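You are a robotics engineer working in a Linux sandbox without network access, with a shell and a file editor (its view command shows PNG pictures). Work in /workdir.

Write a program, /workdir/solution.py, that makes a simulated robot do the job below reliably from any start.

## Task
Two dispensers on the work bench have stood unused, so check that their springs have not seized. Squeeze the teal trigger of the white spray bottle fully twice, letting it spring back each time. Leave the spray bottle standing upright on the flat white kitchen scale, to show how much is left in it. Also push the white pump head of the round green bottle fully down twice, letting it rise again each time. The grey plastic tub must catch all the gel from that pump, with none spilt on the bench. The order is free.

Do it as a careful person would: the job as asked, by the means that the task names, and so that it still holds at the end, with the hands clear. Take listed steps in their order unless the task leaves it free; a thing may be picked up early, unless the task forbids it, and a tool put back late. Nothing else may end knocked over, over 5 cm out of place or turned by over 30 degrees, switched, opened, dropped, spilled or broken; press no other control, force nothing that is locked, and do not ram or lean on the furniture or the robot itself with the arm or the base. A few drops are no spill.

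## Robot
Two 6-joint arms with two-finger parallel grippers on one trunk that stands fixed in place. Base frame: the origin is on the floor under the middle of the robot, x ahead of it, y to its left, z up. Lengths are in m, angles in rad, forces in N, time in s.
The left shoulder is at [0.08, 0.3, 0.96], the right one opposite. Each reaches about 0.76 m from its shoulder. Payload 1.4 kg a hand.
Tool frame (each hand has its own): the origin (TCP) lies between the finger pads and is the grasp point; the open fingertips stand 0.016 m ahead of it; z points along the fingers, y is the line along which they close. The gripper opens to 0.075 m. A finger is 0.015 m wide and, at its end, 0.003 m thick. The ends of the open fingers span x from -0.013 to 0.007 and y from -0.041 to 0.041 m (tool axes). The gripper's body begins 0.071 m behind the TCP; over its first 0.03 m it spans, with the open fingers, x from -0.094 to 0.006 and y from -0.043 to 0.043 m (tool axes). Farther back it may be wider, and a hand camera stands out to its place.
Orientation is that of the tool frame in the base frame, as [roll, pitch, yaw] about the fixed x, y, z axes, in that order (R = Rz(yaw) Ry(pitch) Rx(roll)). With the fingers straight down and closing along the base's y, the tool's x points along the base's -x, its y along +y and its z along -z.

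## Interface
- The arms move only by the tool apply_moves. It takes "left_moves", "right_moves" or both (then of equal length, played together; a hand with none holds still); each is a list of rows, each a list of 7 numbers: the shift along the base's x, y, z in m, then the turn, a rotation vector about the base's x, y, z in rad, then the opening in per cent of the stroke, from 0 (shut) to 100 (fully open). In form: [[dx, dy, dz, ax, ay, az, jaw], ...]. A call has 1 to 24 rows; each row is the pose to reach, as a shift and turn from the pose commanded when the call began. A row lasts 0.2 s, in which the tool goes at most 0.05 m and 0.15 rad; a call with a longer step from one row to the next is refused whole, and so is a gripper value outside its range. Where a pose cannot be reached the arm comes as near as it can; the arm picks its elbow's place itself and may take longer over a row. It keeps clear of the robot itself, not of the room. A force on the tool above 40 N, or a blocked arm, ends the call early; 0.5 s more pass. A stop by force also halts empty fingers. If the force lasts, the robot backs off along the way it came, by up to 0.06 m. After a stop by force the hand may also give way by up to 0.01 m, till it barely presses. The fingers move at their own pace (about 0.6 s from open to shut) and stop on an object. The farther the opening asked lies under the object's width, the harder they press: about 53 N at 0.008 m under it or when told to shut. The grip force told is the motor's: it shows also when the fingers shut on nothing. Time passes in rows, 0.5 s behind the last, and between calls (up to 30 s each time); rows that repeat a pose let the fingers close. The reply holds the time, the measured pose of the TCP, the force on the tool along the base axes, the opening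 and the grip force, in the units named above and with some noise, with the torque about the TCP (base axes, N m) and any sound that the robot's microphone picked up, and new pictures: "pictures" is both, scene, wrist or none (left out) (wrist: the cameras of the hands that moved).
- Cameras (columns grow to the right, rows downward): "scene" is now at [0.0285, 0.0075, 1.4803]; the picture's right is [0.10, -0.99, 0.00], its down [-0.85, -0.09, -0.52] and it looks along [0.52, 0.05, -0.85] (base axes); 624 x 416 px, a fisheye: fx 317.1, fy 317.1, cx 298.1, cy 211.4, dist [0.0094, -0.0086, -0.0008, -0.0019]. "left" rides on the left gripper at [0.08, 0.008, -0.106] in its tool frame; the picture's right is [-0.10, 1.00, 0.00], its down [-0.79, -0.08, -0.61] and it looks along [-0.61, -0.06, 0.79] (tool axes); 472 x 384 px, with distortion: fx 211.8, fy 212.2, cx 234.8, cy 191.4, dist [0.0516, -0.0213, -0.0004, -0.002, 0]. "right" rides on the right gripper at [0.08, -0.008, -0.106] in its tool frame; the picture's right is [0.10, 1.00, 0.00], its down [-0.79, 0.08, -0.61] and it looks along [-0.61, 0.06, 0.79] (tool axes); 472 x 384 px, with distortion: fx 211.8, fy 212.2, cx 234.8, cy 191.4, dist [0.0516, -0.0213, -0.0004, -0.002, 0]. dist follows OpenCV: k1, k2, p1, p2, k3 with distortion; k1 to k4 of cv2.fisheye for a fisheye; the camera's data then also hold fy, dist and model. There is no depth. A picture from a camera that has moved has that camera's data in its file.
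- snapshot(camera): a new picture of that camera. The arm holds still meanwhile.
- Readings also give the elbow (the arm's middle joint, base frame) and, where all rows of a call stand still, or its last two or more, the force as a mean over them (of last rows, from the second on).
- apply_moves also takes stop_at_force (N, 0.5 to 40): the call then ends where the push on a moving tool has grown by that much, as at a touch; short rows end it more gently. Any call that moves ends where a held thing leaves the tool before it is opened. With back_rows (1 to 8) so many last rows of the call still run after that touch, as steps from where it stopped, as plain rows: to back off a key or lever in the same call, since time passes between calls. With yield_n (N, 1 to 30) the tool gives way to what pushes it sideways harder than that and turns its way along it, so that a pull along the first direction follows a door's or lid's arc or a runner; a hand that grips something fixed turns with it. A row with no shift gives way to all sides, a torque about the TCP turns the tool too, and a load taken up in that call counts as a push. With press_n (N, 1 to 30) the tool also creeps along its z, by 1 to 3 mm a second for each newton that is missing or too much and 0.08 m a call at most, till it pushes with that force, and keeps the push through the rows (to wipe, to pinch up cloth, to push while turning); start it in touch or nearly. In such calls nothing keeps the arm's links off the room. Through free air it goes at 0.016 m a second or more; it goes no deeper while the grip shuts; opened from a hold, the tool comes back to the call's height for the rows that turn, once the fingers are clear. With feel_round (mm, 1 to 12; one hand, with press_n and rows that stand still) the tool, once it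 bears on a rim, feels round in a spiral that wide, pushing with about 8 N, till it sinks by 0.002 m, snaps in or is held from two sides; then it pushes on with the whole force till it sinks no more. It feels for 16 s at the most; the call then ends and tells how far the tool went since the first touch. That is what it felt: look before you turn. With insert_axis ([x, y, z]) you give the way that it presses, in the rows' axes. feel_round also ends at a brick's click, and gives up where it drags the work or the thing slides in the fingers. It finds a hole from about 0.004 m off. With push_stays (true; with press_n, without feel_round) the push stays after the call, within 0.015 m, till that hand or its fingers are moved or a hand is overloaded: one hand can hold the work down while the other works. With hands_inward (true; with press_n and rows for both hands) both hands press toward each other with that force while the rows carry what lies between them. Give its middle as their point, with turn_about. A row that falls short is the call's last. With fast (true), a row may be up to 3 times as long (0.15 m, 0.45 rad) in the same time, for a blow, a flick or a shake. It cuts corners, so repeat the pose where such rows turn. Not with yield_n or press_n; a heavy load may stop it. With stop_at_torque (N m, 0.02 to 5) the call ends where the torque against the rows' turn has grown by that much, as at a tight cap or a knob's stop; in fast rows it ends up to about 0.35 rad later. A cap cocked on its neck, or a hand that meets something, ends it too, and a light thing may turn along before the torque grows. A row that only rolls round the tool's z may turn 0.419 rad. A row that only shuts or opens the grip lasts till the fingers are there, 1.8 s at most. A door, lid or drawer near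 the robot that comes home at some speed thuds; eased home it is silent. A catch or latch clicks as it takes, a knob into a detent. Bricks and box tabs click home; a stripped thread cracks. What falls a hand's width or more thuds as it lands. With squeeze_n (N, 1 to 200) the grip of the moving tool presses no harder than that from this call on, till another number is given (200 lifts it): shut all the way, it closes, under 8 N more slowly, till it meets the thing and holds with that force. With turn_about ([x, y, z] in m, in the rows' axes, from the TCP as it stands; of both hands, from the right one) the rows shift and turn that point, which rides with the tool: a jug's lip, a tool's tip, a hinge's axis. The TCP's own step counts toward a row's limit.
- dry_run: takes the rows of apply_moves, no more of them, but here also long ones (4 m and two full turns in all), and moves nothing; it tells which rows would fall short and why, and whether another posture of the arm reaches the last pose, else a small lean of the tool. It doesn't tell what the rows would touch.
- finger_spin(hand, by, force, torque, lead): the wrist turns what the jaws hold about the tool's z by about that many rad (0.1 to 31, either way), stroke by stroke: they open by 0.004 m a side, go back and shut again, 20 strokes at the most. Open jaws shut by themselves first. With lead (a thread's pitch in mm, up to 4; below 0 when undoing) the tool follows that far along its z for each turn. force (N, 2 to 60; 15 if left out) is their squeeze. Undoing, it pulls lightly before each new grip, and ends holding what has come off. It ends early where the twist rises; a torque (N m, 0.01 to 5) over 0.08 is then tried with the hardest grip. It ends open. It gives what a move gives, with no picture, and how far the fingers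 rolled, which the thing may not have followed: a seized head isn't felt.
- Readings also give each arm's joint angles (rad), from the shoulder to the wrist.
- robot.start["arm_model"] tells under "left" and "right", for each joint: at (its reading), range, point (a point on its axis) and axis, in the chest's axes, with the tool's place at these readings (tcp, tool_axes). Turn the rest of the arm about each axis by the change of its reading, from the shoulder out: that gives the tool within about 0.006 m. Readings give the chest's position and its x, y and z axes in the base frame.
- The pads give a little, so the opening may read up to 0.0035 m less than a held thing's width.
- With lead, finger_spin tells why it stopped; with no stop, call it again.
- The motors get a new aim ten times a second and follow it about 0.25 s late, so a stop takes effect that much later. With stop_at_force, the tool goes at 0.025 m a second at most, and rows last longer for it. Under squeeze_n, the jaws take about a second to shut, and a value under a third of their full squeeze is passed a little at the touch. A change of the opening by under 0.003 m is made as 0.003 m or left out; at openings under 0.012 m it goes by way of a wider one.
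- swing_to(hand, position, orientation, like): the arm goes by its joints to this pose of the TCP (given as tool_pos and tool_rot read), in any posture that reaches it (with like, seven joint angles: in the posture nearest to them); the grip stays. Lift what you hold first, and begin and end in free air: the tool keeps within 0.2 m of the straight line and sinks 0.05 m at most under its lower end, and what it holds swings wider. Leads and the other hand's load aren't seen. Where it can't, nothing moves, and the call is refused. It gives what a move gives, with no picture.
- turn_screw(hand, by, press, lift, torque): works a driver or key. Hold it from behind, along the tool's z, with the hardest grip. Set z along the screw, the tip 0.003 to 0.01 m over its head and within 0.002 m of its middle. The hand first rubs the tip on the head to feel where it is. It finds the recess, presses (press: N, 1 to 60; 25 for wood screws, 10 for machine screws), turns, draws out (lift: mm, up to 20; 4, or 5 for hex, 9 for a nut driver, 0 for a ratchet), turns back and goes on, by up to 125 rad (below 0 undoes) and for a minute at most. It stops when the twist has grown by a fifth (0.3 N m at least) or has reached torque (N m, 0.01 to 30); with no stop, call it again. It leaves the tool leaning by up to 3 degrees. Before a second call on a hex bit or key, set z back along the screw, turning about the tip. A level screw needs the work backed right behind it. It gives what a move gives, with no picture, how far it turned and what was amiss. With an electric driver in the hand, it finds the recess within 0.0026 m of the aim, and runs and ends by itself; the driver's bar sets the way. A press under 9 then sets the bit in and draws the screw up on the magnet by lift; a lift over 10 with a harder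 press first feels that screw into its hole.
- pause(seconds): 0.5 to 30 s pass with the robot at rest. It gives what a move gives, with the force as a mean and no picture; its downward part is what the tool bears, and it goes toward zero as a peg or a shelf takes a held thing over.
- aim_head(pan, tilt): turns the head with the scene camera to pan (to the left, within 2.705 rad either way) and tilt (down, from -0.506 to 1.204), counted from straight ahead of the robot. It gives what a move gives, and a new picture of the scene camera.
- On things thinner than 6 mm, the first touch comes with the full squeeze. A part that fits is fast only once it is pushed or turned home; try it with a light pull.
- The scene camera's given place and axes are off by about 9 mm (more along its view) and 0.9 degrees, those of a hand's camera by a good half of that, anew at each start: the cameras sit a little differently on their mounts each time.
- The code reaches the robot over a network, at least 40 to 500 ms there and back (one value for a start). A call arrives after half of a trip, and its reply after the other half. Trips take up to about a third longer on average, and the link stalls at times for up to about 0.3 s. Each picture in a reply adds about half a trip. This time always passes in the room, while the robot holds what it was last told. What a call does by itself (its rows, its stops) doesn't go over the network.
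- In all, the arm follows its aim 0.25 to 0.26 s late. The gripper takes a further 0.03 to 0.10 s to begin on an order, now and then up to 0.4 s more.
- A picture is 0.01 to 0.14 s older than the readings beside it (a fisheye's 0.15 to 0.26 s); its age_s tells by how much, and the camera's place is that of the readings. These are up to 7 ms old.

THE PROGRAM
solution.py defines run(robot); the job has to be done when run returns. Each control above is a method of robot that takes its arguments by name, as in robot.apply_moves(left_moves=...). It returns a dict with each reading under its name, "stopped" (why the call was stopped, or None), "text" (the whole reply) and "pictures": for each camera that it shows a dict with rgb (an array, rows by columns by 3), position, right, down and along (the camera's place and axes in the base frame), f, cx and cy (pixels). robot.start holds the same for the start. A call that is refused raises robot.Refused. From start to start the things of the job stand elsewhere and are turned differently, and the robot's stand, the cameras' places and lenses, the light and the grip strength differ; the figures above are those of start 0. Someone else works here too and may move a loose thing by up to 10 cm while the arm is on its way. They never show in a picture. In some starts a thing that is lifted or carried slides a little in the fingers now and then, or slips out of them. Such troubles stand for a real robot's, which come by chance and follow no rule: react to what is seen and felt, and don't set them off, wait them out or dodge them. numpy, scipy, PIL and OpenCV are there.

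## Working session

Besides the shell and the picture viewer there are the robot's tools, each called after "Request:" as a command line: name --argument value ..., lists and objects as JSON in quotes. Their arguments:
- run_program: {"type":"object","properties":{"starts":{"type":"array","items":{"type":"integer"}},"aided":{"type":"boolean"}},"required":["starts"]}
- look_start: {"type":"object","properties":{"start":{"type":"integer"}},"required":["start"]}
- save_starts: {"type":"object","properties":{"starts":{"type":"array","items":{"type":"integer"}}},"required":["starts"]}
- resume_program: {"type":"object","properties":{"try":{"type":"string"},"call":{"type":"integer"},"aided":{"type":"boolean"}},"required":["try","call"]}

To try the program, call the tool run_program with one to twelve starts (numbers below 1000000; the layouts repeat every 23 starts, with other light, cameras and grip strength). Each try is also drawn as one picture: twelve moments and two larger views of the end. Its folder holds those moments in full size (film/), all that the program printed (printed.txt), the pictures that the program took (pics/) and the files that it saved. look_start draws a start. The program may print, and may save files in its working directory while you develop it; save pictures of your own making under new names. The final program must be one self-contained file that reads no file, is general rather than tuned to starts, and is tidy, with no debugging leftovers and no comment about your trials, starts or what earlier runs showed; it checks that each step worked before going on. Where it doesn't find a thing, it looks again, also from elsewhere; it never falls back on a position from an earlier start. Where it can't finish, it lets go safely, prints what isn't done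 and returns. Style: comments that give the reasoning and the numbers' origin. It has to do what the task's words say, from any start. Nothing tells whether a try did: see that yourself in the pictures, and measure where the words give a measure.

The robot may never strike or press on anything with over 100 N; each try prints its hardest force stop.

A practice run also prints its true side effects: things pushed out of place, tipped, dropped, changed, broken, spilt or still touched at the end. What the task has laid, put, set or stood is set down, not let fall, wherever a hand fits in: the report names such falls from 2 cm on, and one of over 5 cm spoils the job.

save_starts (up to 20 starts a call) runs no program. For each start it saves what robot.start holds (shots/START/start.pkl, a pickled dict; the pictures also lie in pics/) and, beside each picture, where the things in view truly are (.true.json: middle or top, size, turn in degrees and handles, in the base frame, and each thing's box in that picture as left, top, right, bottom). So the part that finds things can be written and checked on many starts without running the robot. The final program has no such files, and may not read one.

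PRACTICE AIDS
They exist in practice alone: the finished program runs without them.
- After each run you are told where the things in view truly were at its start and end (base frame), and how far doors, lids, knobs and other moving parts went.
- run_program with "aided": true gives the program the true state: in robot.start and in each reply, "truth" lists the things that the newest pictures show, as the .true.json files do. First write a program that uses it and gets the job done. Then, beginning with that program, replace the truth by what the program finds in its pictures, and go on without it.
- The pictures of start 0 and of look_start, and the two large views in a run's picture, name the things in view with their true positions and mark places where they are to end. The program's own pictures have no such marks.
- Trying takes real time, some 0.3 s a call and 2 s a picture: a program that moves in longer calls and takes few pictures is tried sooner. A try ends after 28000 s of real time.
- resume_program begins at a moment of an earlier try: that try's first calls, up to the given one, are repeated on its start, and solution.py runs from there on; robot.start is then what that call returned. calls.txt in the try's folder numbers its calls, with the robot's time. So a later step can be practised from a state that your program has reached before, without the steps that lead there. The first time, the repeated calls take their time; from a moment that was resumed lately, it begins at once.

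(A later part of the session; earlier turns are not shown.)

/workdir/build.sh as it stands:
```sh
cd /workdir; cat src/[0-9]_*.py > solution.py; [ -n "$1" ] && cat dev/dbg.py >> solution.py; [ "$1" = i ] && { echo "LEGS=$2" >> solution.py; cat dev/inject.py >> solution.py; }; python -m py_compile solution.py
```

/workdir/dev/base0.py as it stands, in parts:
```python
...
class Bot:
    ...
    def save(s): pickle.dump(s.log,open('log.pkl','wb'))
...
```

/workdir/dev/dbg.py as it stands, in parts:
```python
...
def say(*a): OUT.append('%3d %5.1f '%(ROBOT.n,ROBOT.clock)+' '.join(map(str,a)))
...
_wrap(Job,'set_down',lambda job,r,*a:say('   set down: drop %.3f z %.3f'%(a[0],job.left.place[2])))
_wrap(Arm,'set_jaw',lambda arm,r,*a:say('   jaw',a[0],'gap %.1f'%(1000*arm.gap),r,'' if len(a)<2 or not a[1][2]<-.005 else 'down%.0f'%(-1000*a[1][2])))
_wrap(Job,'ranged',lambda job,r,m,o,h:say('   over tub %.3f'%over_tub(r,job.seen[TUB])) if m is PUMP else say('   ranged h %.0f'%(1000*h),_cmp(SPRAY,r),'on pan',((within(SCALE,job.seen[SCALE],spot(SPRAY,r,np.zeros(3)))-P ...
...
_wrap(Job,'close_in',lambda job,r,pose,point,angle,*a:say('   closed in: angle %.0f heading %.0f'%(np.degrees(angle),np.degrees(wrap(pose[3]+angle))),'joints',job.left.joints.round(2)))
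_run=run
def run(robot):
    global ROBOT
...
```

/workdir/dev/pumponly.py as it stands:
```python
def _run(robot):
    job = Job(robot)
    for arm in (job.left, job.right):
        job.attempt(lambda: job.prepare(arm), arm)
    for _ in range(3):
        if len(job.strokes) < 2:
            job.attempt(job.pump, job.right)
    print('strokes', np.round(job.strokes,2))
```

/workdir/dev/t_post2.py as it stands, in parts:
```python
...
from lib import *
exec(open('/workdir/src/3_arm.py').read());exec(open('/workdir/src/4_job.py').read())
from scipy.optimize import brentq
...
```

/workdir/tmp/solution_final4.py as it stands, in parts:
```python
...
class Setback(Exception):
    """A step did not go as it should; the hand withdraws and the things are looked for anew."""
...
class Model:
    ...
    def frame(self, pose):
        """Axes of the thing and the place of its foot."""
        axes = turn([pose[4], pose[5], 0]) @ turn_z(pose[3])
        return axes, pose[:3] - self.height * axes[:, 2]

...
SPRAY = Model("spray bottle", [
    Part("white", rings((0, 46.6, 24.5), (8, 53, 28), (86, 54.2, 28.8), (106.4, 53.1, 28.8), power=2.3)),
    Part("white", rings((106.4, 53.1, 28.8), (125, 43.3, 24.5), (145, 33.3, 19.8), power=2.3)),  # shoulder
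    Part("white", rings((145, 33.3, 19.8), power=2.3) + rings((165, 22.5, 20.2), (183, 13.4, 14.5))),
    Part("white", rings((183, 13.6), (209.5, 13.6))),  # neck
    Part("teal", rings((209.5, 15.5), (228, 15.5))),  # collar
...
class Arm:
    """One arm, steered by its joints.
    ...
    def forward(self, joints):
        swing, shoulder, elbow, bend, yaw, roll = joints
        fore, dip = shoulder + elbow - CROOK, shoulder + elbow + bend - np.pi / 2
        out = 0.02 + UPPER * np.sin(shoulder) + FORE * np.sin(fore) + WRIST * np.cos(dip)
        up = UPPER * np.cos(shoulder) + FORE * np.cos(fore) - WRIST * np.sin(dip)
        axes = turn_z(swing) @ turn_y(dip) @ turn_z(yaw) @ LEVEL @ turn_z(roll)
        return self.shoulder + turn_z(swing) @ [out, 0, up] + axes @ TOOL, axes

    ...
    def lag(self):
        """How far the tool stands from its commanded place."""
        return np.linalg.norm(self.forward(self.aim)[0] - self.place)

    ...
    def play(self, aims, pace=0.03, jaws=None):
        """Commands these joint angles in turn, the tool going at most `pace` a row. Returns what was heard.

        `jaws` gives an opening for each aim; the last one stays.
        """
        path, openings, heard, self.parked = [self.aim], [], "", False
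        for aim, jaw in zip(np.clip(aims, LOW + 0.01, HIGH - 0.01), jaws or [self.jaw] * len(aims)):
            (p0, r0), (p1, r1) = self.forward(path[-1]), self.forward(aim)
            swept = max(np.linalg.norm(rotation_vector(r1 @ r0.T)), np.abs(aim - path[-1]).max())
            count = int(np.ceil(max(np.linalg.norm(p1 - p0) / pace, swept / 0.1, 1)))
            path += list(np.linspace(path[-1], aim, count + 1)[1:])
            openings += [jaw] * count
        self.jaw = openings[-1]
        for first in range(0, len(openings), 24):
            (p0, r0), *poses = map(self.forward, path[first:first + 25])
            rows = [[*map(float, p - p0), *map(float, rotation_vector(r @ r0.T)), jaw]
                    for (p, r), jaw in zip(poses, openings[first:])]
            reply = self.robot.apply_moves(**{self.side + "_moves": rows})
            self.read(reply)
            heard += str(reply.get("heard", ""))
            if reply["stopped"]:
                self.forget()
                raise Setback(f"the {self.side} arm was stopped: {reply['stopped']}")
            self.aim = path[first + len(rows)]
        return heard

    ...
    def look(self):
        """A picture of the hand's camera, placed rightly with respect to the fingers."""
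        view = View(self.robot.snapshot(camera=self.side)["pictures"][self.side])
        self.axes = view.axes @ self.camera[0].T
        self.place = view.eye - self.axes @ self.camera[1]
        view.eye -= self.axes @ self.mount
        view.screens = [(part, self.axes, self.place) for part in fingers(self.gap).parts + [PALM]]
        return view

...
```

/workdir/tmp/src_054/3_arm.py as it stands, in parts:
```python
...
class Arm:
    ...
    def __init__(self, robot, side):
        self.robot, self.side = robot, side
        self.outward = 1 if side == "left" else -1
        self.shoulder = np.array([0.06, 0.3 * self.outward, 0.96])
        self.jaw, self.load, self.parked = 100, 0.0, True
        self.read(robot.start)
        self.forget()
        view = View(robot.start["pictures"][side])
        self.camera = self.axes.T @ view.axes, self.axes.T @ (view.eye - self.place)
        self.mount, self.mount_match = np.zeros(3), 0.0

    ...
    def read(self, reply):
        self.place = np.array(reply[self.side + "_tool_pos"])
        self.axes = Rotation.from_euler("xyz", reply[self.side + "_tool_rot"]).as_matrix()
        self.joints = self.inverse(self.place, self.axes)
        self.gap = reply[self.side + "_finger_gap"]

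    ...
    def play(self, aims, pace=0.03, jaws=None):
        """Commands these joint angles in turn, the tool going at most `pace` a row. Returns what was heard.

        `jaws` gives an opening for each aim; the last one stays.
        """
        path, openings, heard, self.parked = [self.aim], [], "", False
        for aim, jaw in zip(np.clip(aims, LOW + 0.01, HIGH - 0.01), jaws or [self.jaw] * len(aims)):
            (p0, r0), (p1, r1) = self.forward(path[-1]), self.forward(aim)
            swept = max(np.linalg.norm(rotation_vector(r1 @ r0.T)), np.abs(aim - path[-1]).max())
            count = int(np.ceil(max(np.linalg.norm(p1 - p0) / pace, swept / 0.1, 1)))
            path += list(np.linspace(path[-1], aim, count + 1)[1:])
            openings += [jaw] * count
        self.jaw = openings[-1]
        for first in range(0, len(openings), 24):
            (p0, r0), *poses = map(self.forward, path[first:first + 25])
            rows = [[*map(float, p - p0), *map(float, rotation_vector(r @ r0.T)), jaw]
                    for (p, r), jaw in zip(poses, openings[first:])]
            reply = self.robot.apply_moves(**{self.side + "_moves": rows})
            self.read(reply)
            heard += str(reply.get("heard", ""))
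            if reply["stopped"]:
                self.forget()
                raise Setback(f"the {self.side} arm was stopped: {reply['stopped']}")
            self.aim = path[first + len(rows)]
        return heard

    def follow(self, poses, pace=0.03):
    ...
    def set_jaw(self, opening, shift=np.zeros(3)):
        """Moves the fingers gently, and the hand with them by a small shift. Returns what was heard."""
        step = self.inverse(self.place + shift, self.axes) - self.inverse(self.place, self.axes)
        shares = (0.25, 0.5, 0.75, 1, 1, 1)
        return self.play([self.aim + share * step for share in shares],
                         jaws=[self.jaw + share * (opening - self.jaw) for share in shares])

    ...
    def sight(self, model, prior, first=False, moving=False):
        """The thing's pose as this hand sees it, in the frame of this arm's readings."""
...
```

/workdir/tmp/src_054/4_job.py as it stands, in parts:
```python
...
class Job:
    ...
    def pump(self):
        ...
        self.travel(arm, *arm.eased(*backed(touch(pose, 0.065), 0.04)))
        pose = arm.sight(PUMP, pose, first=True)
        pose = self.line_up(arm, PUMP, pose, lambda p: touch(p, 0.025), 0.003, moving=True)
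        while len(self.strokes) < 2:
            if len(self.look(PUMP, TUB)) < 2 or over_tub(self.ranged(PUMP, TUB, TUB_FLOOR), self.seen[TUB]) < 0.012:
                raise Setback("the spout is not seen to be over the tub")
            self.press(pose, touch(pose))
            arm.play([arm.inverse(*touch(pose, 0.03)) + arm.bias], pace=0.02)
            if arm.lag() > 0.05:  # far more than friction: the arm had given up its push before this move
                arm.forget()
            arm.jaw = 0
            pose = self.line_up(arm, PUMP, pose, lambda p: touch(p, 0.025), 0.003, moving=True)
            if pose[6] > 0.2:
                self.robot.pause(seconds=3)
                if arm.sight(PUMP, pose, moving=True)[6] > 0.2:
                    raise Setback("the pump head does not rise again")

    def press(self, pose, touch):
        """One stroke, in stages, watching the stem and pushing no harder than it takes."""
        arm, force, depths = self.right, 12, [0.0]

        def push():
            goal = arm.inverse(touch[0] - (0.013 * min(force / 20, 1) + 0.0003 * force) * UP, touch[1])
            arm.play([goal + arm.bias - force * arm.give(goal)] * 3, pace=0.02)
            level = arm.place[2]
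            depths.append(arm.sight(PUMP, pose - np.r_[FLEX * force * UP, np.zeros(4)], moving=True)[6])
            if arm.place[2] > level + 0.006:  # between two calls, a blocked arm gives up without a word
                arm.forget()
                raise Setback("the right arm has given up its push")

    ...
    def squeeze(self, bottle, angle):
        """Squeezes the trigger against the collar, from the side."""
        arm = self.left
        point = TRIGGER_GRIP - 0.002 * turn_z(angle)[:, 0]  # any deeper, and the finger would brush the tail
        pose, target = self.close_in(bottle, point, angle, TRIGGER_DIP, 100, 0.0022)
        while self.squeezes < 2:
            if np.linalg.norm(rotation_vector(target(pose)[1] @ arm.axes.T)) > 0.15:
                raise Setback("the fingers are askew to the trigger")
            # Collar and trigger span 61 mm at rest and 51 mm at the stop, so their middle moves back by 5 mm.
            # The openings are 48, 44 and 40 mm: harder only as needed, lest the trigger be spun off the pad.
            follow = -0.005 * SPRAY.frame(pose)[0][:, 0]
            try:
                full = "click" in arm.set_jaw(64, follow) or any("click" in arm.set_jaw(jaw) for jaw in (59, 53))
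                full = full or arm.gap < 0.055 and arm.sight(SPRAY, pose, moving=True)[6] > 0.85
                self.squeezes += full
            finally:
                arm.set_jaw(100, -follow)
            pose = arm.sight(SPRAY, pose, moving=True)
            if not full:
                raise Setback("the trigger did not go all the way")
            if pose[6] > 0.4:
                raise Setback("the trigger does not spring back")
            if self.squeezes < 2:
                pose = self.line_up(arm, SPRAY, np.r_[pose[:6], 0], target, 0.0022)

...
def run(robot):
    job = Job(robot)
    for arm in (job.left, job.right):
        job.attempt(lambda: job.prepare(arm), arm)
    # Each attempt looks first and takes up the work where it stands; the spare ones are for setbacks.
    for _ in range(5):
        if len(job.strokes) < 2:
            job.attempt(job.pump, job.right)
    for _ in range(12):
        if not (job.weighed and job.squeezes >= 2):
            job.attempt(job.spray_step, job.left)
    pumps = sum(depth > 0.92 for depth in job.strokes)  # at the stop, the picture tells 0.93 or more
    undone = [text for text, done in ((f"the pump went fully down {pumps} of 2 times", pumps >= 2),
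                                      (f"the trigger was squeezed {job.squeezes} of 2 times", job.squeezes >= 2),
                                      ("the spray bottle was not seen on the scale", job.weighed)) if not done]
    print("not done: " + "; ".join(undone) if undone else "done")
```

View /workdir/runs/054_start489/film.png

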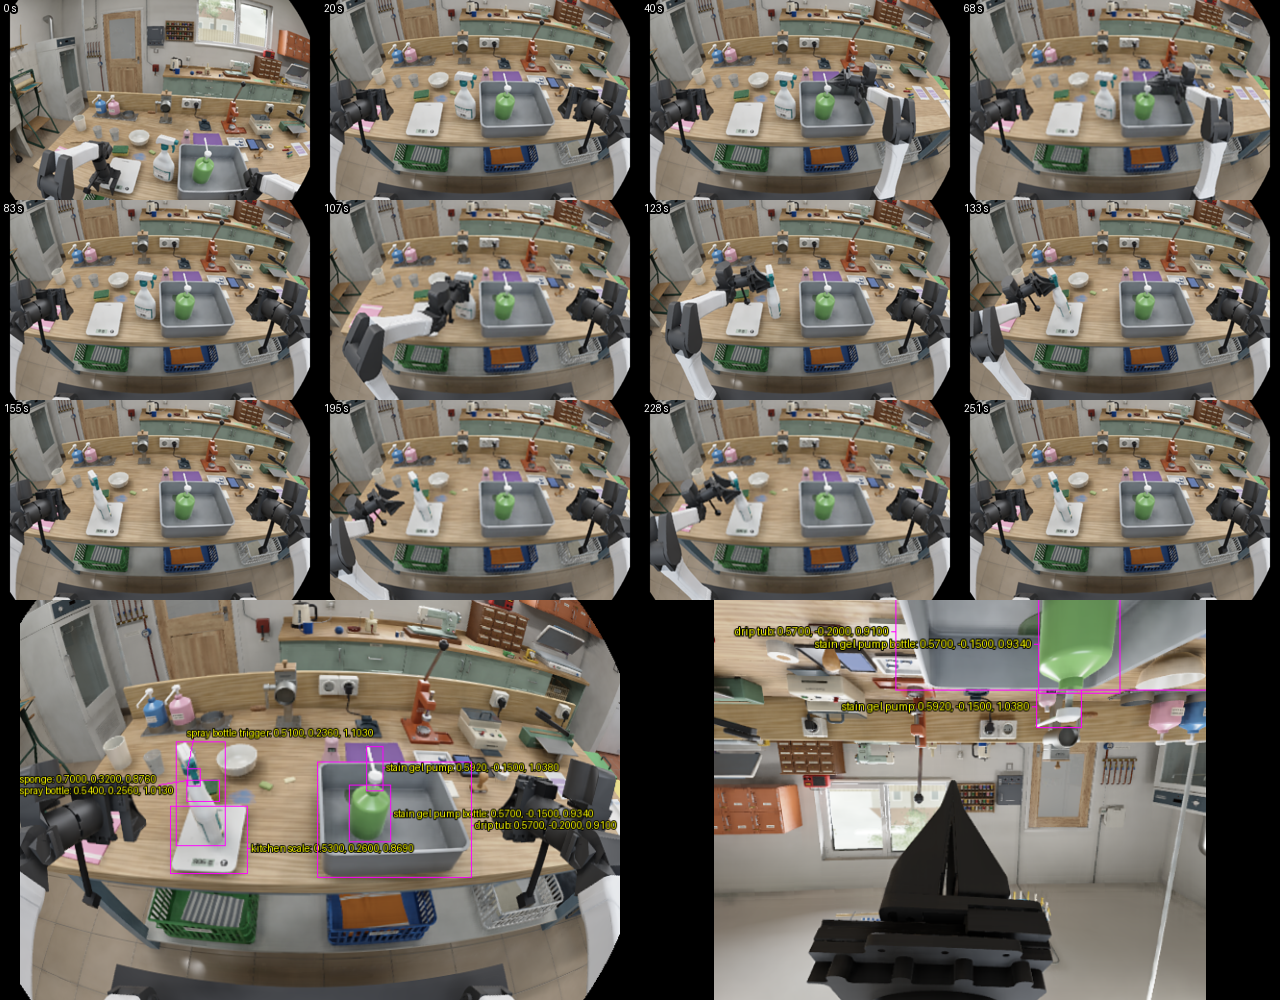

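```bash
cd /workdir && for s in 486 492; do echo == $s; sed -n 9,66p runs/054_start$s/calls.txt | sed 's/apply_moves/move/;s/snapshot/SNAP/' | paste - - - - - - ; ls runs/054_start$s/pics | grep png | tr '\n' ' '; echo; done; echo == 489; sed -n 55,152p runs/054_start489/calls.txt | sed 's/apply_moves/move/;s/snapshot/SNAP/' | paste - - - - - - ; ls runs/054_start489/pics | grep png | tr '\n' ' '; ls dev
```

```text
== 486
9 16.8 s aim_head	10 17.3 s SNAP	11 25.8 s move	12 26.9 s move	13 27.2 s SNAP	14 29.4 s move
15 30.5 s move	16 30.8 s SNAP	17 32.3 s move	18 33.8 s move	19 39.1 s move	20 40.1 s move
21 41.4 s aim_head	22 42.0 s SNAP	23 47.7 s move	24 48.7 s move	25 49.0 s SNAP	26 51.0 s move
27 52.1 s move	28 52.5 s SNAP	29 54.0 s move	30 54.3 s SNAP	31 55.2 s SNAP	32 57.7 s move
33 58.0 s SNAP	34 60.5 s move	35 60.8 s SNAP	36 62.9 s move	37 63.3 s SNAP	38 66.2 s move
39 67.5 s move	40 67.8 s SNAP	41 68.6 s SNAP	42 71.1 s move	43 71.5 s SNAP	44 74.0 s move
45 74.3 s SNAP	46 76.5 s move	47 76.8 s SNAP	48 80.0 s move	49 81.2 s move	50 81.5 s SNAP
51 83.0 s move	52 84.5 s move	53 90.2 s move	54 91.6 s move	55 92.9 s aim_head	56 93.5 s SNAP
57 99.0 s move	58 100.1 s move	59 100.4 s SNAP	60 102.9 s move	61 103.9 s move	62 104.3 s SNAP
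63 106.2 s move	64 107.2 s move	65 107.5 s SNAP	66 109.1 s move		
000_left.png 000_right.png 000_scene.png 003_left.png 008_right.png 011_scene.png 012_scene.png 016_right.png 019_right.png 026_scene.png 027_scene.png 031_right.png 034_right.png 037_right.png 038_scene.png 040_right.png 043_right.png 045_right.png 049_right.png 050_scene.png 052_right.png 055_right.png 057_right.png 061_right.png 067_scene.png 068_scene.png 072_left.png 075_left.png 079_left.png 083_left.png 086_left.png 090_scene.png 094_scene.png 098_scene.png 101_scene.png 105_scene.png 107_scene.png 110_scene.png 118_scene.png 119_scene.png 122_left.png 125_left.png 127_left.png 130_left.png 134_left.png 136_left.png 138_left.png 141_left.png 146_scene.png 147_scene.png 
== 492
9 14.4 s SNAP	10 22.2 s move	11 23.2 s move	12 23.5 s SNAP	13 25.2 s move	14 26.1 s move
15 26.3 s SNAP	16 27.2 s SNAP	17 29.6 s move	18 29.8 s SNAP	19 32.0 s move	20 32.4 s SNAP
21 34.4 s move	22 34.6 s SNAP	23 36.7 s move	24 38.1 s move	25 39.3 s move	26 40.3 s move
27 40.5 s SNAP	28 42.0 s move	29 42.9 s move	30 43.2 s SNAP	31 43.9 s SNAP	32 46.2 s move
33 46.5 s SNAP	34 49.1 s move	35 49.4 s SNAP	36 51.0 s move	37 52.2 s move	38 53.4 s move
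39 54.3 s move	40 54.6 s SNAP	41 56.0 s move	42 57.1 s move	43 57.4 s SNAP	44 58.8 s move
45 60.2 s move	46 65.3 s move	47 66.3 s move	48 67.6 s aim_head	49 68.0 s SNAP	50 73.5 s move
51 74.5 s move	52 74.7 s SNAP	53 76.9 s move	54 77.8 s move	55 78.1 s SNAP	56 79.7 s move
57 80.6 s move	58 80.9 s SNAP	59 82.6 s move	60 83.6 s move	61 83.8 s SNAP	62 85.1 s move
63 86.1 s move	64 86.4 s SNAP	65 89.3 s move	66 92.1 s move		
000_left.png 000_right.png 000_scene.png 002_left.png 007_right.png 010_scene.png 011_scene.png 015_right.png 018_right.png 019_scene.png 021_right.png 023_right.png 026_right.png 032_right.png 035_right.png 037_scene.png 039_right.png 042_right.png 048_right.png 051_right.png 058_scene.png 059_scene.png 063_left.png 066_left.png 070_left.png 073_left.png 077_left.png 081_scene.png 085_scene.png 088_scene.png 090_scene.png 092_scene.png 094_scene.png 097_scene.png 105_scene.png 106_scene.png 109_left.png 113_left.png 116_left.png 119_left.png 123_left.png 126_left.png 130_left.png 133_left.png 137_left.png 142_scene.png 143_scene.png 
== 489
55 93.5 s move	56 94.6 s move	57 95.0 s SNAP	58 96.8 s move	59 97.2 s SNAP	60 99.0 s move
61 99.4 s SNAP	62 101.0 s move	63 102.2 s move	64 102.5 s SNAP	65 104.2 s move	66 104.6 s SNAP
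67 106.7 s move	68 107.7 s move	69 108.1 s SNAP	70 111.1 s move	71 115.2 s move	72 115.6 s SNAP
73 118.1 s move	74 119.2 s move	75 120.3 s move	76 120.7 s SNAP	77 122.8 s move	78 123.2 s SNAP
79 125.5 s move	80 126.0 s SNAP	81 128.0 s move	82 128.4 s SNAP	83 130.5 s move	84 130.9 s SNAP
85 132.5 s move	86 133.0 s SNAP	87 136.1 s move	88 137.2 s move	89 137.5 s SNAP	90 139.1 s move
91 140.2 s move	92 143.2 s move	93 145.4 s move	94 151.1 s move	95 152.7 s move	96 153.8 s move
97 155.2 s aim_head	98 155.8 s SNAP	99 160.7 s move	100 161.2 s SNAP	101 165.1 s move	102 165.5 s SNAP
103 167.3 s move	104 168.4 s move	105 168.8 s SNAP	106 172.1 s move	107 173.2 s move	108 173.6 s SNAP
109 175.4 s move	110 175.8 s SNAP	111 177.9 s move	112 179.1 s move	113 179.5 s SNAP	114 182.1 s move
115 184.3 s move	116 184.7 s SNAP	117 186.7 s move	118 187.1 s SNAP	119 190.9 s move	120 193.0 s move
121 195.4 s move	122 201.2 s move	123 202.5 s move	124 203.9 s aim_head	125 204.5 s SNAP	126 209.5 s move
127 210.8 s move	128 211.2 s SNAP	129 215.2 s move	130 215.6 s SNAP	131 217.2 s move	132 217.6 s SNAP
133 220.9 s move	134 222.0 s move	135 222.4 s SNAP	136 224.4 s move	137 225.5 s move	138 225.9 s SNAP
139 228.0 s move	140 229.1 s move	141 229.5 s SNAP	142 231.1 s move	143 232.2 s move	144 232.6 s SNAP
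145 235.3 s move	146 237.5 s move	147 237.9 s SNAP	148 241.1 s move	149 246.8 s move	150 248.9 s move
151 250.3 s aim_head	152 251.0 s SNAP				
000_left.png 000_right.png 000_scene.png 003_left.png 009_right.png 013_scene.png 014_scene.png 018_right.png 021_right.png 025_right.png 027_right.png 029_scene.png 031_right.png 034_right.png 036_right.png 041_right.png 042_scene.png 044_right.png 047_right.png 049_right.png 054_right.png 061_scene.png 062_scene.png 066_left.png 070_left.png 072_left.png 074_left.png 078_left.png 080_left.png 084_left.png 088_scene.png 092_scene.png 094_scene.png 096_scene.png 098_scene.png 100_scene.png 102_scene.png 105_scene.png 115_scene.png 116_scene.png 118_left.png 121_left.png 124_left.png 127_left.png 130_left.png 133_left.png 136_left.png 139_left.png 146_scene.png 147_scene.png 150_left.png 152_left.png 155_left.png 158_left.png 161_left.png 165_left.png 168_left.png 171_left.png 176_scene.png 177_scene.png arm.py
base0.py
base1.py
blocks.py
bundle.py
c_body.py
c_flat.py
c_h0.py
c_h1.py
c_hand.py
c_pump.py
c_spray.py
cam.py
data.py
dbg.py
depths.py
e1.py
e10.py
e11.py
e12.py
e13.py
e14.py
e15.py
e2.py
e3.py
e4.py
e5.py
e6.py
e7.py
e8.py
e9.py
inject.py
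kin.py
lib.py
lib1.py
models.py
mont.py
opt.py
pumponly.py
setpar.py
t1.py
t_b2.py
t_back.py
t_bal.py
t_bal2.py
t_body.py
t_cast.py
t_cast2.py
t_cast3.py
t_clear.py
t_crop.py
t_ease.py
t_fin.py
t_flip.py
t_gain.py
t_key.py
t_key2.py
t_lag.py
t_lag2.py
t_lag3.py
t_lean.py
t_lean2.py
t_lift.py
t_low.py
t_moved.py
t_over.py
t_p.py
t_post.py
t_post2.py
t_pres.py
t_room.py
t_rows.py
t_search.py
t_slide.py
t_stroke.py
t_travel.py
t_tub.py
t_tub2.py
t_tub3.py
t_tub4.py
t_tub5.py
t_var.py
t_wr.py
t_wrist.py
v1.py
views.py
vis.py
```

```bash
cd /workdir && cat > solution.py <<'E'
from PIL import Image
def run(robot):
    def show(tag, r):
        print(tag, r.get("stopped"), r.get("heard"), " / ".join(l for l in r["text"].split("\n") if not l.startswith(("right", "chest", "head"))))
    show("start", robot.start)
    r = robot.snapshot(camera="left")
    for t in (r["truth"]["things"] if isinstance(r["truth"], dict) else r["truth"]):
        if "spray" in t["name"]: print(t)
E
python - <<'E'
from PIL import Image
ims=[Image.open(f'/workdir/runs/054_start489/pics/{n}_left.png') for n in (133,136,139,168,171)]
W=Image.new('RGB',(472*3,384*2))
for i,m in enumerate(ims): W.paste(m,(472*(i%3),384*(i//3)))
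W.save('/workdir/tmp/v489.png')
E
```

```text
(no output)
```

Request:
resume_program --try "054_start489" --call 119 --aided true

```text
start 489: the program ran to its end; ended at 192 s after 1 calls; force stops 0; side effects: spray is still touched; spray trigger is still touched; picture: runs/055_start489/film.png
truly, at the start (base frame, m): spray bottle trigger middle [0.55, 0.01, 1.085], turned to -0.0 degrees (shut 0.0, open 20.0); spray bottle middle [0.563, 0.045, 0.995], turned 69.0 degrees; kitchen scale pan top [0.548, 0.26, 0.878], turned -90.0 degrees; stain gel pump middle [0.592, -0.15, 1.038], slid to -0.0 (shut 0.0, open 0.013); kitchen scale tare button middle [0.444, 0.205, 0.879], slid to -0.0 (shut 0.0, open 0.002); kitchen scale middle [0.53, 0.26, 0.869], turned -90.0 degrees; drip tub middle [0.57, -0.2, 0.91], turned 90.0 degrees; sponge middle [0.7, 0.32, 0.876]; stain gel pump bottle middle [0.57, -0.15, 0.934], turned 90.0 degrees; soap end middle [0.73, 0.13, 0.867], turned 60.0 degrees; face cloth middle [0.53, 0.679, 0.863], its own corners [[0.621, 0.572, 0.863], [0.638, 0.768, 0.863], [0.442, 0.783, 0.863], [0.422, 0.59, 0.864]], 100% lying open; enamel bowl middle [0.82, 0.23, 0.888], turned 90.0 degrees; docket pad middle [0.72, -0.42, 0.864], turned -90.0 degrees; dosing cup middle [0.82, 0.4, 0.898], turned -90.0 degrees; soap end middle [0.76, 0.06, 0.863], turned 110.0 degrees
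truly, at the end (base frame, m): spray bottle trigger middle [0.527, 0.243, 1.107], turned to 20.0 degrees (shut 0.0, open 20.0); spray bottle middle [0.545, 0.257, 1.015], turned 36.0 degrees; stain gel pump middle [0.592, -0.15, 1.038], slid to -0.0 (shut 0.0, open 0.013); kitchen scale middle [0.53, 0.26, 0.869], turned -90.0 degrees; sponge middle [0.7, 0.32, 0.876]; soap end middle [0.73, 0.13, 0.867], turned 60.0 degrees; enamel bowl middle [0.82, 0.23, 0.888], turned 90.0 degrees; stain gel pump bottle middle [0.57, -0.15, 0.934], turned 90.0 degrees; drip tub middle [0.57, -0.2, 0.91], turned 90.0 degrees; dosing cup middle [0.82, 0.4, 0.898], turned -90.0 degrees; soap end middle [0.76, 0.06, 0.863], turned 110.0 degrees
truly, parts that move: spray bottle trigger turns from 0 (shut) to 20 (open) degrees: -0 at the start, -0 to 20 on the way, 20 at the end; stain gel pump slides from 0 (shut) to 13 (open) mm: -0 at the start, -0 to 13 on the way, -0 at the end; kitchen scale tare button slides from 0 (shut) to 2 (open) mm: -0 at the start, -0 to -0 on the way, -0 at the end
start stopped in row 6 (left hand): the held thing left the tool; the commanded pose is now the measured one click clock: 190.9 / left_tool_pos: [0.5385, 0.2586, 1.082] / left_tool_rot: [0.306, 1.48, -0.595] / left_ft_force: [-0.5, -0.1, -0.5] / left_mean force: [-2.86, -0.44, -2.37] / left_torque: [-0.04, 0.02, 0.08] / left_finger_gap: 0.0476 / left_grasp_force: 10.8 / left_joint angles: [-0.239, 0.262, 0.0, 2.039, -0.934, 0.438, 0.159] / left_elbow: [0.146, 0.3213, 1.215] / left joints allow a turn about the tool's z of: [2.094, -1.745] / heard: click / stopped in row 6 (left hand): the held thing left the tool; the commanded pose is now the measured one
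{'name': 'spray bottle trigger', 'centre': [0.527, 0.243, 1.107], 'handles': [[0.523, 0.24, 1.1]], 'moves': 'turns', 'axis': [0.59, -0.8, -0.01], 'pivot': [0.525, 0.241, 1.13], 'now': 20.0, 'shut_open': [0.0, 20.0]}
{'name': 'spray bottle', 'centre': [0.545, 0.257, 1.015], 'size': [0.111, 0.058, 0.27], 'yaw': 36.0, 'tilt': 3, 'foot_top_z': [0.877, 1.153]}
```

View /workdir/tmp/v489.png

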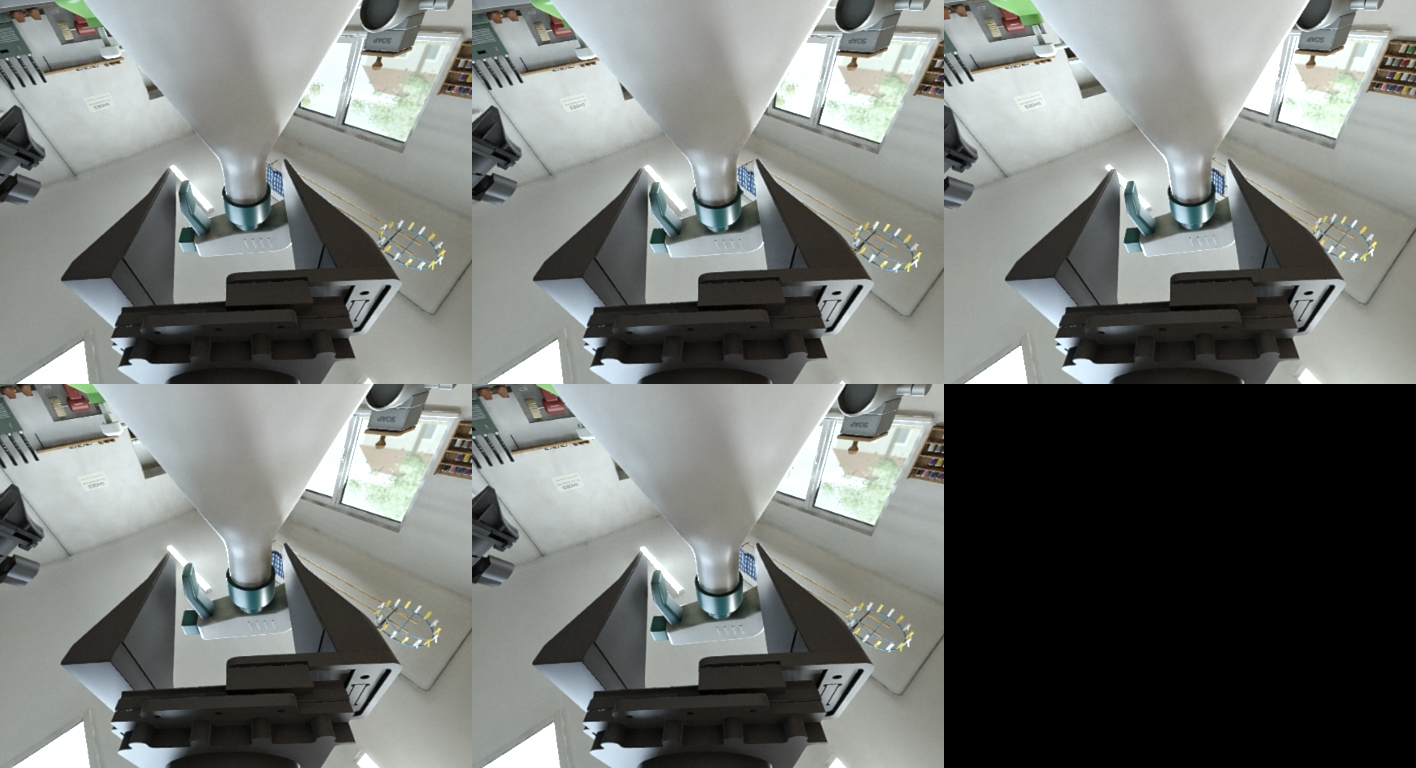

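```bash
cd /workdir && grep -l "left the tool" runs/*/printed.txt; python - <<'E'
def edit(p,*pairs):
    s=open(p).read()
    for a,b in pairs:
        assert s.count(a)==1,a
        s=s.replace(a,b)
    open(p,'w').write(s)
edit('src/3_arm.py',
('''        self.jaw, self.load, self.parked = 100, 0.0, True
''','''        self.jaw, self.load, self.parked, self.heard = 100, 0.0, True, ""
'''),
('''the tool going at most `pace` a row. Returns what was heard.''','''the tool going at most `pace` a row.'''),
('''        path, openings, heard, self.parked = [self.aim], [], "", False''','''        path, openings, self.parked = [self.aim], [], False'''),
('''            heard += str(reply.get("heard", ""))''','''            self.heard += str(reply.get("heard", ""))'''),
('''        return heard
''',''),
('''by a small shift. Returns what was heard."""''','''by a small shift."""'''),
('''        return self.play([self.aim + share * step for share in shares],
                         jaws=[''','''        self.play([self.aim + share * step for share in shares],
                  jaws=['''))
edit('src/4_job.py',
('''            follow = -0.005 * SPRAY.frame(pose)[0][:, 0]
            try:
                full = "click" in arm.set_jaw(64, follow) or any("click" in arm.set_jaw(jaw) for jaw in (59, 53))
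                full = full or arm.gap < 0.055 and arm.sight(SPRAY, pose, moving=True)[6] > 0.85
''','''            follow, arm.heard = -0.005 * SPRAY.frame(pose)[0][:, 0], ""
            try:
                arm.set_jaw(64, follow)
                for jaw in (59, 53):
                    if "click" not in arm.heard:
                        arm.set_jaw(jaw)
            except Setback as setback:  # the squeeze is over, but it may have gone all the way
                print("setback:", setback)
            try:
                full = "click" in arm.heard or arm.gap < 0.055 and arm.sight(SPRAY, pose, moving=True)[6] > 0.85
'''))
edit('dev/dbg.py',("'gap %.1f'%(1000*arm.gap),r,''","'gap %.1f'%(1000*arm.gap),arm.heard,''"))
E
grep -n "heard" src/*.py; cat > solution.py <<'E'
def run(robot):
    r = robot.snapshot(camera="right")
    print([t["now"] for t in (r["truth"]["things"] if isinstance(r["truth"], dict) else r["truth"]) if t["name"] == "stain gel pump"], robot.start["right_ft_force"])
E
python - <<'E'
from PIL import Image
n=[('486','016'),('486','019'),('486','031'),('492','026'),('492','042'),('492','048')]
W=Image.new('RGB',(472*3,384*2))
for i,(s,k) in enumerate(n): W.paste(Image.open(f'/workdir/runs/054_start{s}/pics/{k}_right.png'),(472*(i%3),384*(i//3)))
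W.save('/workdir/tmp/v486.png')
E
```

```text
runs/003_start11/printed.txt
runs/033_start86/printed.txt
runs/054_start489/printed.txt
runs/055_start489/printed.txt
src/3_arm.py:23:        self.jaw, self.load, self.parked, self.heard = 100, 0.0, True, ""
src/3_arm.py:106:            self.heard += str(reply.get("heard", ""))
src/4_job.py:431:            follow, arm.heard = -0.005 * SPRAY.frame(pose)[0][:, 0], ""
src/4_job.py:435:                    if "click" not in arm.heard:
src/4_job.py:440:                full = "click" in arm.heard or arm.gap < 0.055 and arm.sight(SPRAY, pose, moving=True)[6] > 0.85
```

Request:
resume_program --try "054_start492" --call 21 --aided true

```text
start 492: the program ran to its end; ended at 35 s after 1 calls; force stops 0; side effects: dosing stain was pressed out of turn; dosing stain is still touched; picture: runs/056_start492/film.png
truly, at the start (base frame, m): spray bottle trigger middle [0.649, 0.017, 1.085], turned to -0.0 degrees (shut 0.0, open 20.0); spray bottle middle [0.622, 0.042, 0.995], turned 137.0 degrees; kitchen scale pan top [0.598, 0.21, 0.878], turned -90.0 degrees; stain gel pump middle [0.642, -0.2, 1.038], slid to -0.0 (shut 0.0, open 0.013); kitchen scale tare button middle [0.494, 0.155, 0.879], slid to -0.0 (shut 0.0, open 0.002); kitchen scale middle [0.58, 0.21, 0.869], turned -90.0 degrees; drip tub middle [0.62, -0.25, 0.91], turned 90.0 degrees; stain gel pump bottle middle [0.62, -0.2, 0.934], turned 90.0 degrees; sponge middle [0.75, 0.27, 0.876]; face cloth middle [0.58, 0.629, 0.863], its own corners [[0.671, 0.522, 0.863], [0.688, 0.718, 0.863], [0.492, 0.733, 0.863], [0.472, 0.54, 0.864]], 100% lying open
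truly, at the end (base frame, m): spray bottle trigger middle [0.649, 0.017, 1.085], turned to -0.0 degrees (shut 0.0, open 20.0); spray bottle middle [0.622, 0.042, 0.995], turned 137.0 degrees; kitchen scale pan top [0.598, 0.21, 0.878], turned -90.0 degrees; stain gel pump middle [0.642, -0.2, 1.025], slid to 0.013 (shut 0.0, open 0.013); stain gel pump bottle middle [0.62, -0.2, 0.934], turned 90.0 degrees; drip tub middle [0.62, -0.25, 0.91], turned 90.0 degrees; bobble remover switch middle [0.886, -0.12, 0.977], turned to -0.0 degrees (shut 0.0, open 50.0); bobble remover middle [0.89, -0.12, 0.914], turned -90.0 degrees; soap end middle [0.81, 0.01, 0.863], turned 110.0 degrees; knitted wool mat middle [0.928, -0.278, 0.863], its own corners [[1.019, -0.375, 0.863], [1.011, -0.178, 0.863], [0.842, -0.183, 0.863], [0.85, -0.38, 0.863]], 100% lying open; kitchen scale middle [0.58, 0.21, 0.869], turned -90.0 degrees; button blank dish middle [0.91, -0.49, 0.867], turned -90.0 degrees
truly, parts that move: spray bottle trigger turns from 0 (shut) to 20 (open) degrees: -0 at the start, -0 to -0 on the way, -0 at the end; stain gel pump slides from 0 (shut) to 13 (open) mm: -0 at the start, -0 to 13 on the way, 13 at the end; kitchen scale tare button slides from 0 (shut) to 2 (open) mm: -0 at the start, -0 to -0 on the way, -0 at the end; bobble remover switch turns from 0 (shut) to 50 (open) degrees: -0 at the start, -0 to -0 on the way, -0 at the end
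[0.013] [1.2, -1.3, 26.9]
```

Request:
resume_program --try "054_start492" --call 34 --aided true

```text
start 492: the program ran to its end; ended at 50 s after 1 calls; force stops 0; side effects: dosing stain is still touched; picture: runs/057_start492/film.png
truly, at the start (base frame, m): spray bottle trigger middle [0.649, 0.017, 1.085], turned to -0.0 degrees (shut 0.0, open 20.0); spray bottle middle [0.622, 0.042, 0.995], turned 137.0 degrees; kitchen scale pan top [0.598, 0.21, 0.878], turned -90.0 degrees; stain gel pump middle [0.642, -0.2, 1.038], slid to -0.0 (shut 0.0, open 0.013); kitchen scale tare button middle [0.494, 0.155, 0.879], slid to -0.0 (shut 0.0, open 0.002); kitchen scale middle [0.58, 0.21, 0.869], turned -90.0 degrees; drip tub middle [0.62, -0.25, 0.91], turned 90.0 degrees; stain gel pump bottle middle [0.62, -0.2, 0.934], turned 90.0 degrees; sponge middle [0.75, 0.27, 0.876]; face cloth middle [0.58, 0.629, 0.863], its own corners [[0.671, 0.522, 0.863], [0.688, 0.718, 0.863], [0.492, 0.733, 0.863], [0.472, 0.54, 0.864]], 100% lying open
truly, at the end (base frame, m): spray bottle trigger middle [0.649, 0.017, 1.085], turned to -0.0 degrees (shut 0.0, open 20.0); spray bottle middle [0.622, 0.042, 0.995], turned 137.0 degrees; kitchen scale pan top [0.598, 0.21, 0.878], turned -90.0 degrees; stain gel pump middle [0.642, -0.2, 1.025], slid to 0.013 (shut 0.0, open 0.013); stain gel pump bottle middle [0.62, -0.2, 0.934], turned 90.0 degrees; drip tub middle [0.62, -0.25, 0.91], turned 90.0 degrees; bobble remover switch middle [0.886, -0.12, 0.977], turned to -0.0 degrees (shut 0.0, open 50.0); bobble remover middle [0.89, -0.12, 0.914], turned -90.0 degrees; soap end middle [0.81, 0.01, 0.863], turned 110.0 degrees;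 knitted wool mat middle [0.928, -0.278, 0.863], its own corners [[1.019, -0.375, 0.863], [1.011, -0.178, 0.863], [0.842, -0.183, 0.863], [0.85, -0.38, 0.863]], 100% lying open; kitchen scale middle [0.58, 0.21, 0.869], turned -90.0 degrees; soap end middle [0.78, 0.08, 0.867], turned 60.0 degrees; button blank dish middle [0.91, -0.49, 0.867], turned -90.0 degrees
truly, parts that move: spray bottle trigger turns from 0 (shut) to 20 (open) degrees: -0 at the start, -0 to -0 on the way, -0 at the end; stain gel pump slides from 0 (shut) to 13 (open) mm: -0 at the start, -0 to 13 on the way, 13 at the end; kitchen scale tare button slides from 0 (shut) to 2 (open) mm: -0 at the start, -0 to -0 on the way, -0 at the end; bobble remover switch turns from 0 (shut) to 50 (open) degrees: -0 at the start, -0 to -0 on the way, -0 at the end
[0.013] [-2.2, -0.7, 26.5]
```

View /workdir/tmp/v486.png

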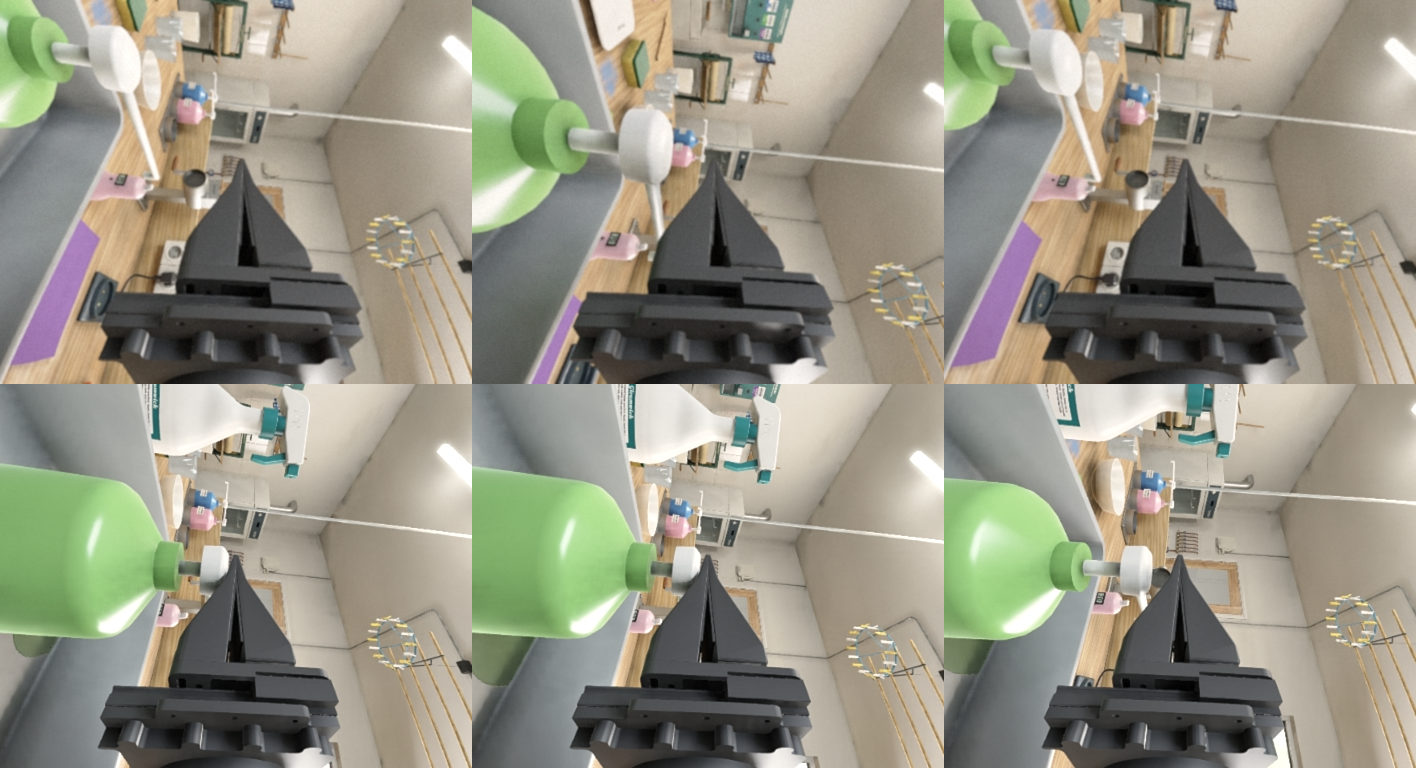

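```bash
cd /workdir && python - <<'E'
def edit(p,*pairs):
    s=open(p).read()
    for a,b in pairs:
        assert s.count(a)==1,a
        s=s.replace(a,b)
    open(p,'w').write(s)
edit('src/4_job.py',
('''            if arm.lag() > 0.05:  # far more than friction: the arm had given up its push before this move
''','''            if arm.lag() > 0.016:  # more than sag and friction: a stop has shifted the command
'''),
('''        arm, force, depths = self.right, 12, [0.0]
''','''        arm, force, depths, blocked = self.right, 12, [0.0], False
'''),
('''raise Setback("the right arm has given up its push")''','''raise Setback("the right arm was blocked and has given up its push")'''),
('''            print("setback:", setback)
        if max(depths) < 0.8:
''','''            print("setback:", setback)
            blocked = "blocked" in str(setback)  # by the head's stop, even if no picture has shown it yet
        if max(depths) < 0.8 and not blocked:
'''),
('''(f"the pump went fully down {pumps} of 2 times", pumps >= 2)''','''(f"the pump was seen fully down {pumps} of 2 times", pumps >= 2)'''))
s=open('dev/dbg.py').read()
if 'LAGQ' not in s:
    s=s.replace("_run=run\n","""_lag=Arm.lag
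def _lagq(self):
    import sys
    r=_lag(self)
    if sys._getframe(1).f_code.co_name=='pump': say('   LAGQ after retreat %.3f'%r,(self.forward(self.aim)[0]-self.place).round(3))
    return r
Arm.lag=_lagq
_run=run
""");open('dev/dbg.py','w').write(s)
E
cat src/[0-9]_*.py dev/dbg.py dev/pumponly.py > solution.py && python -m py_compile solution.py
```

```text
(no output)
```

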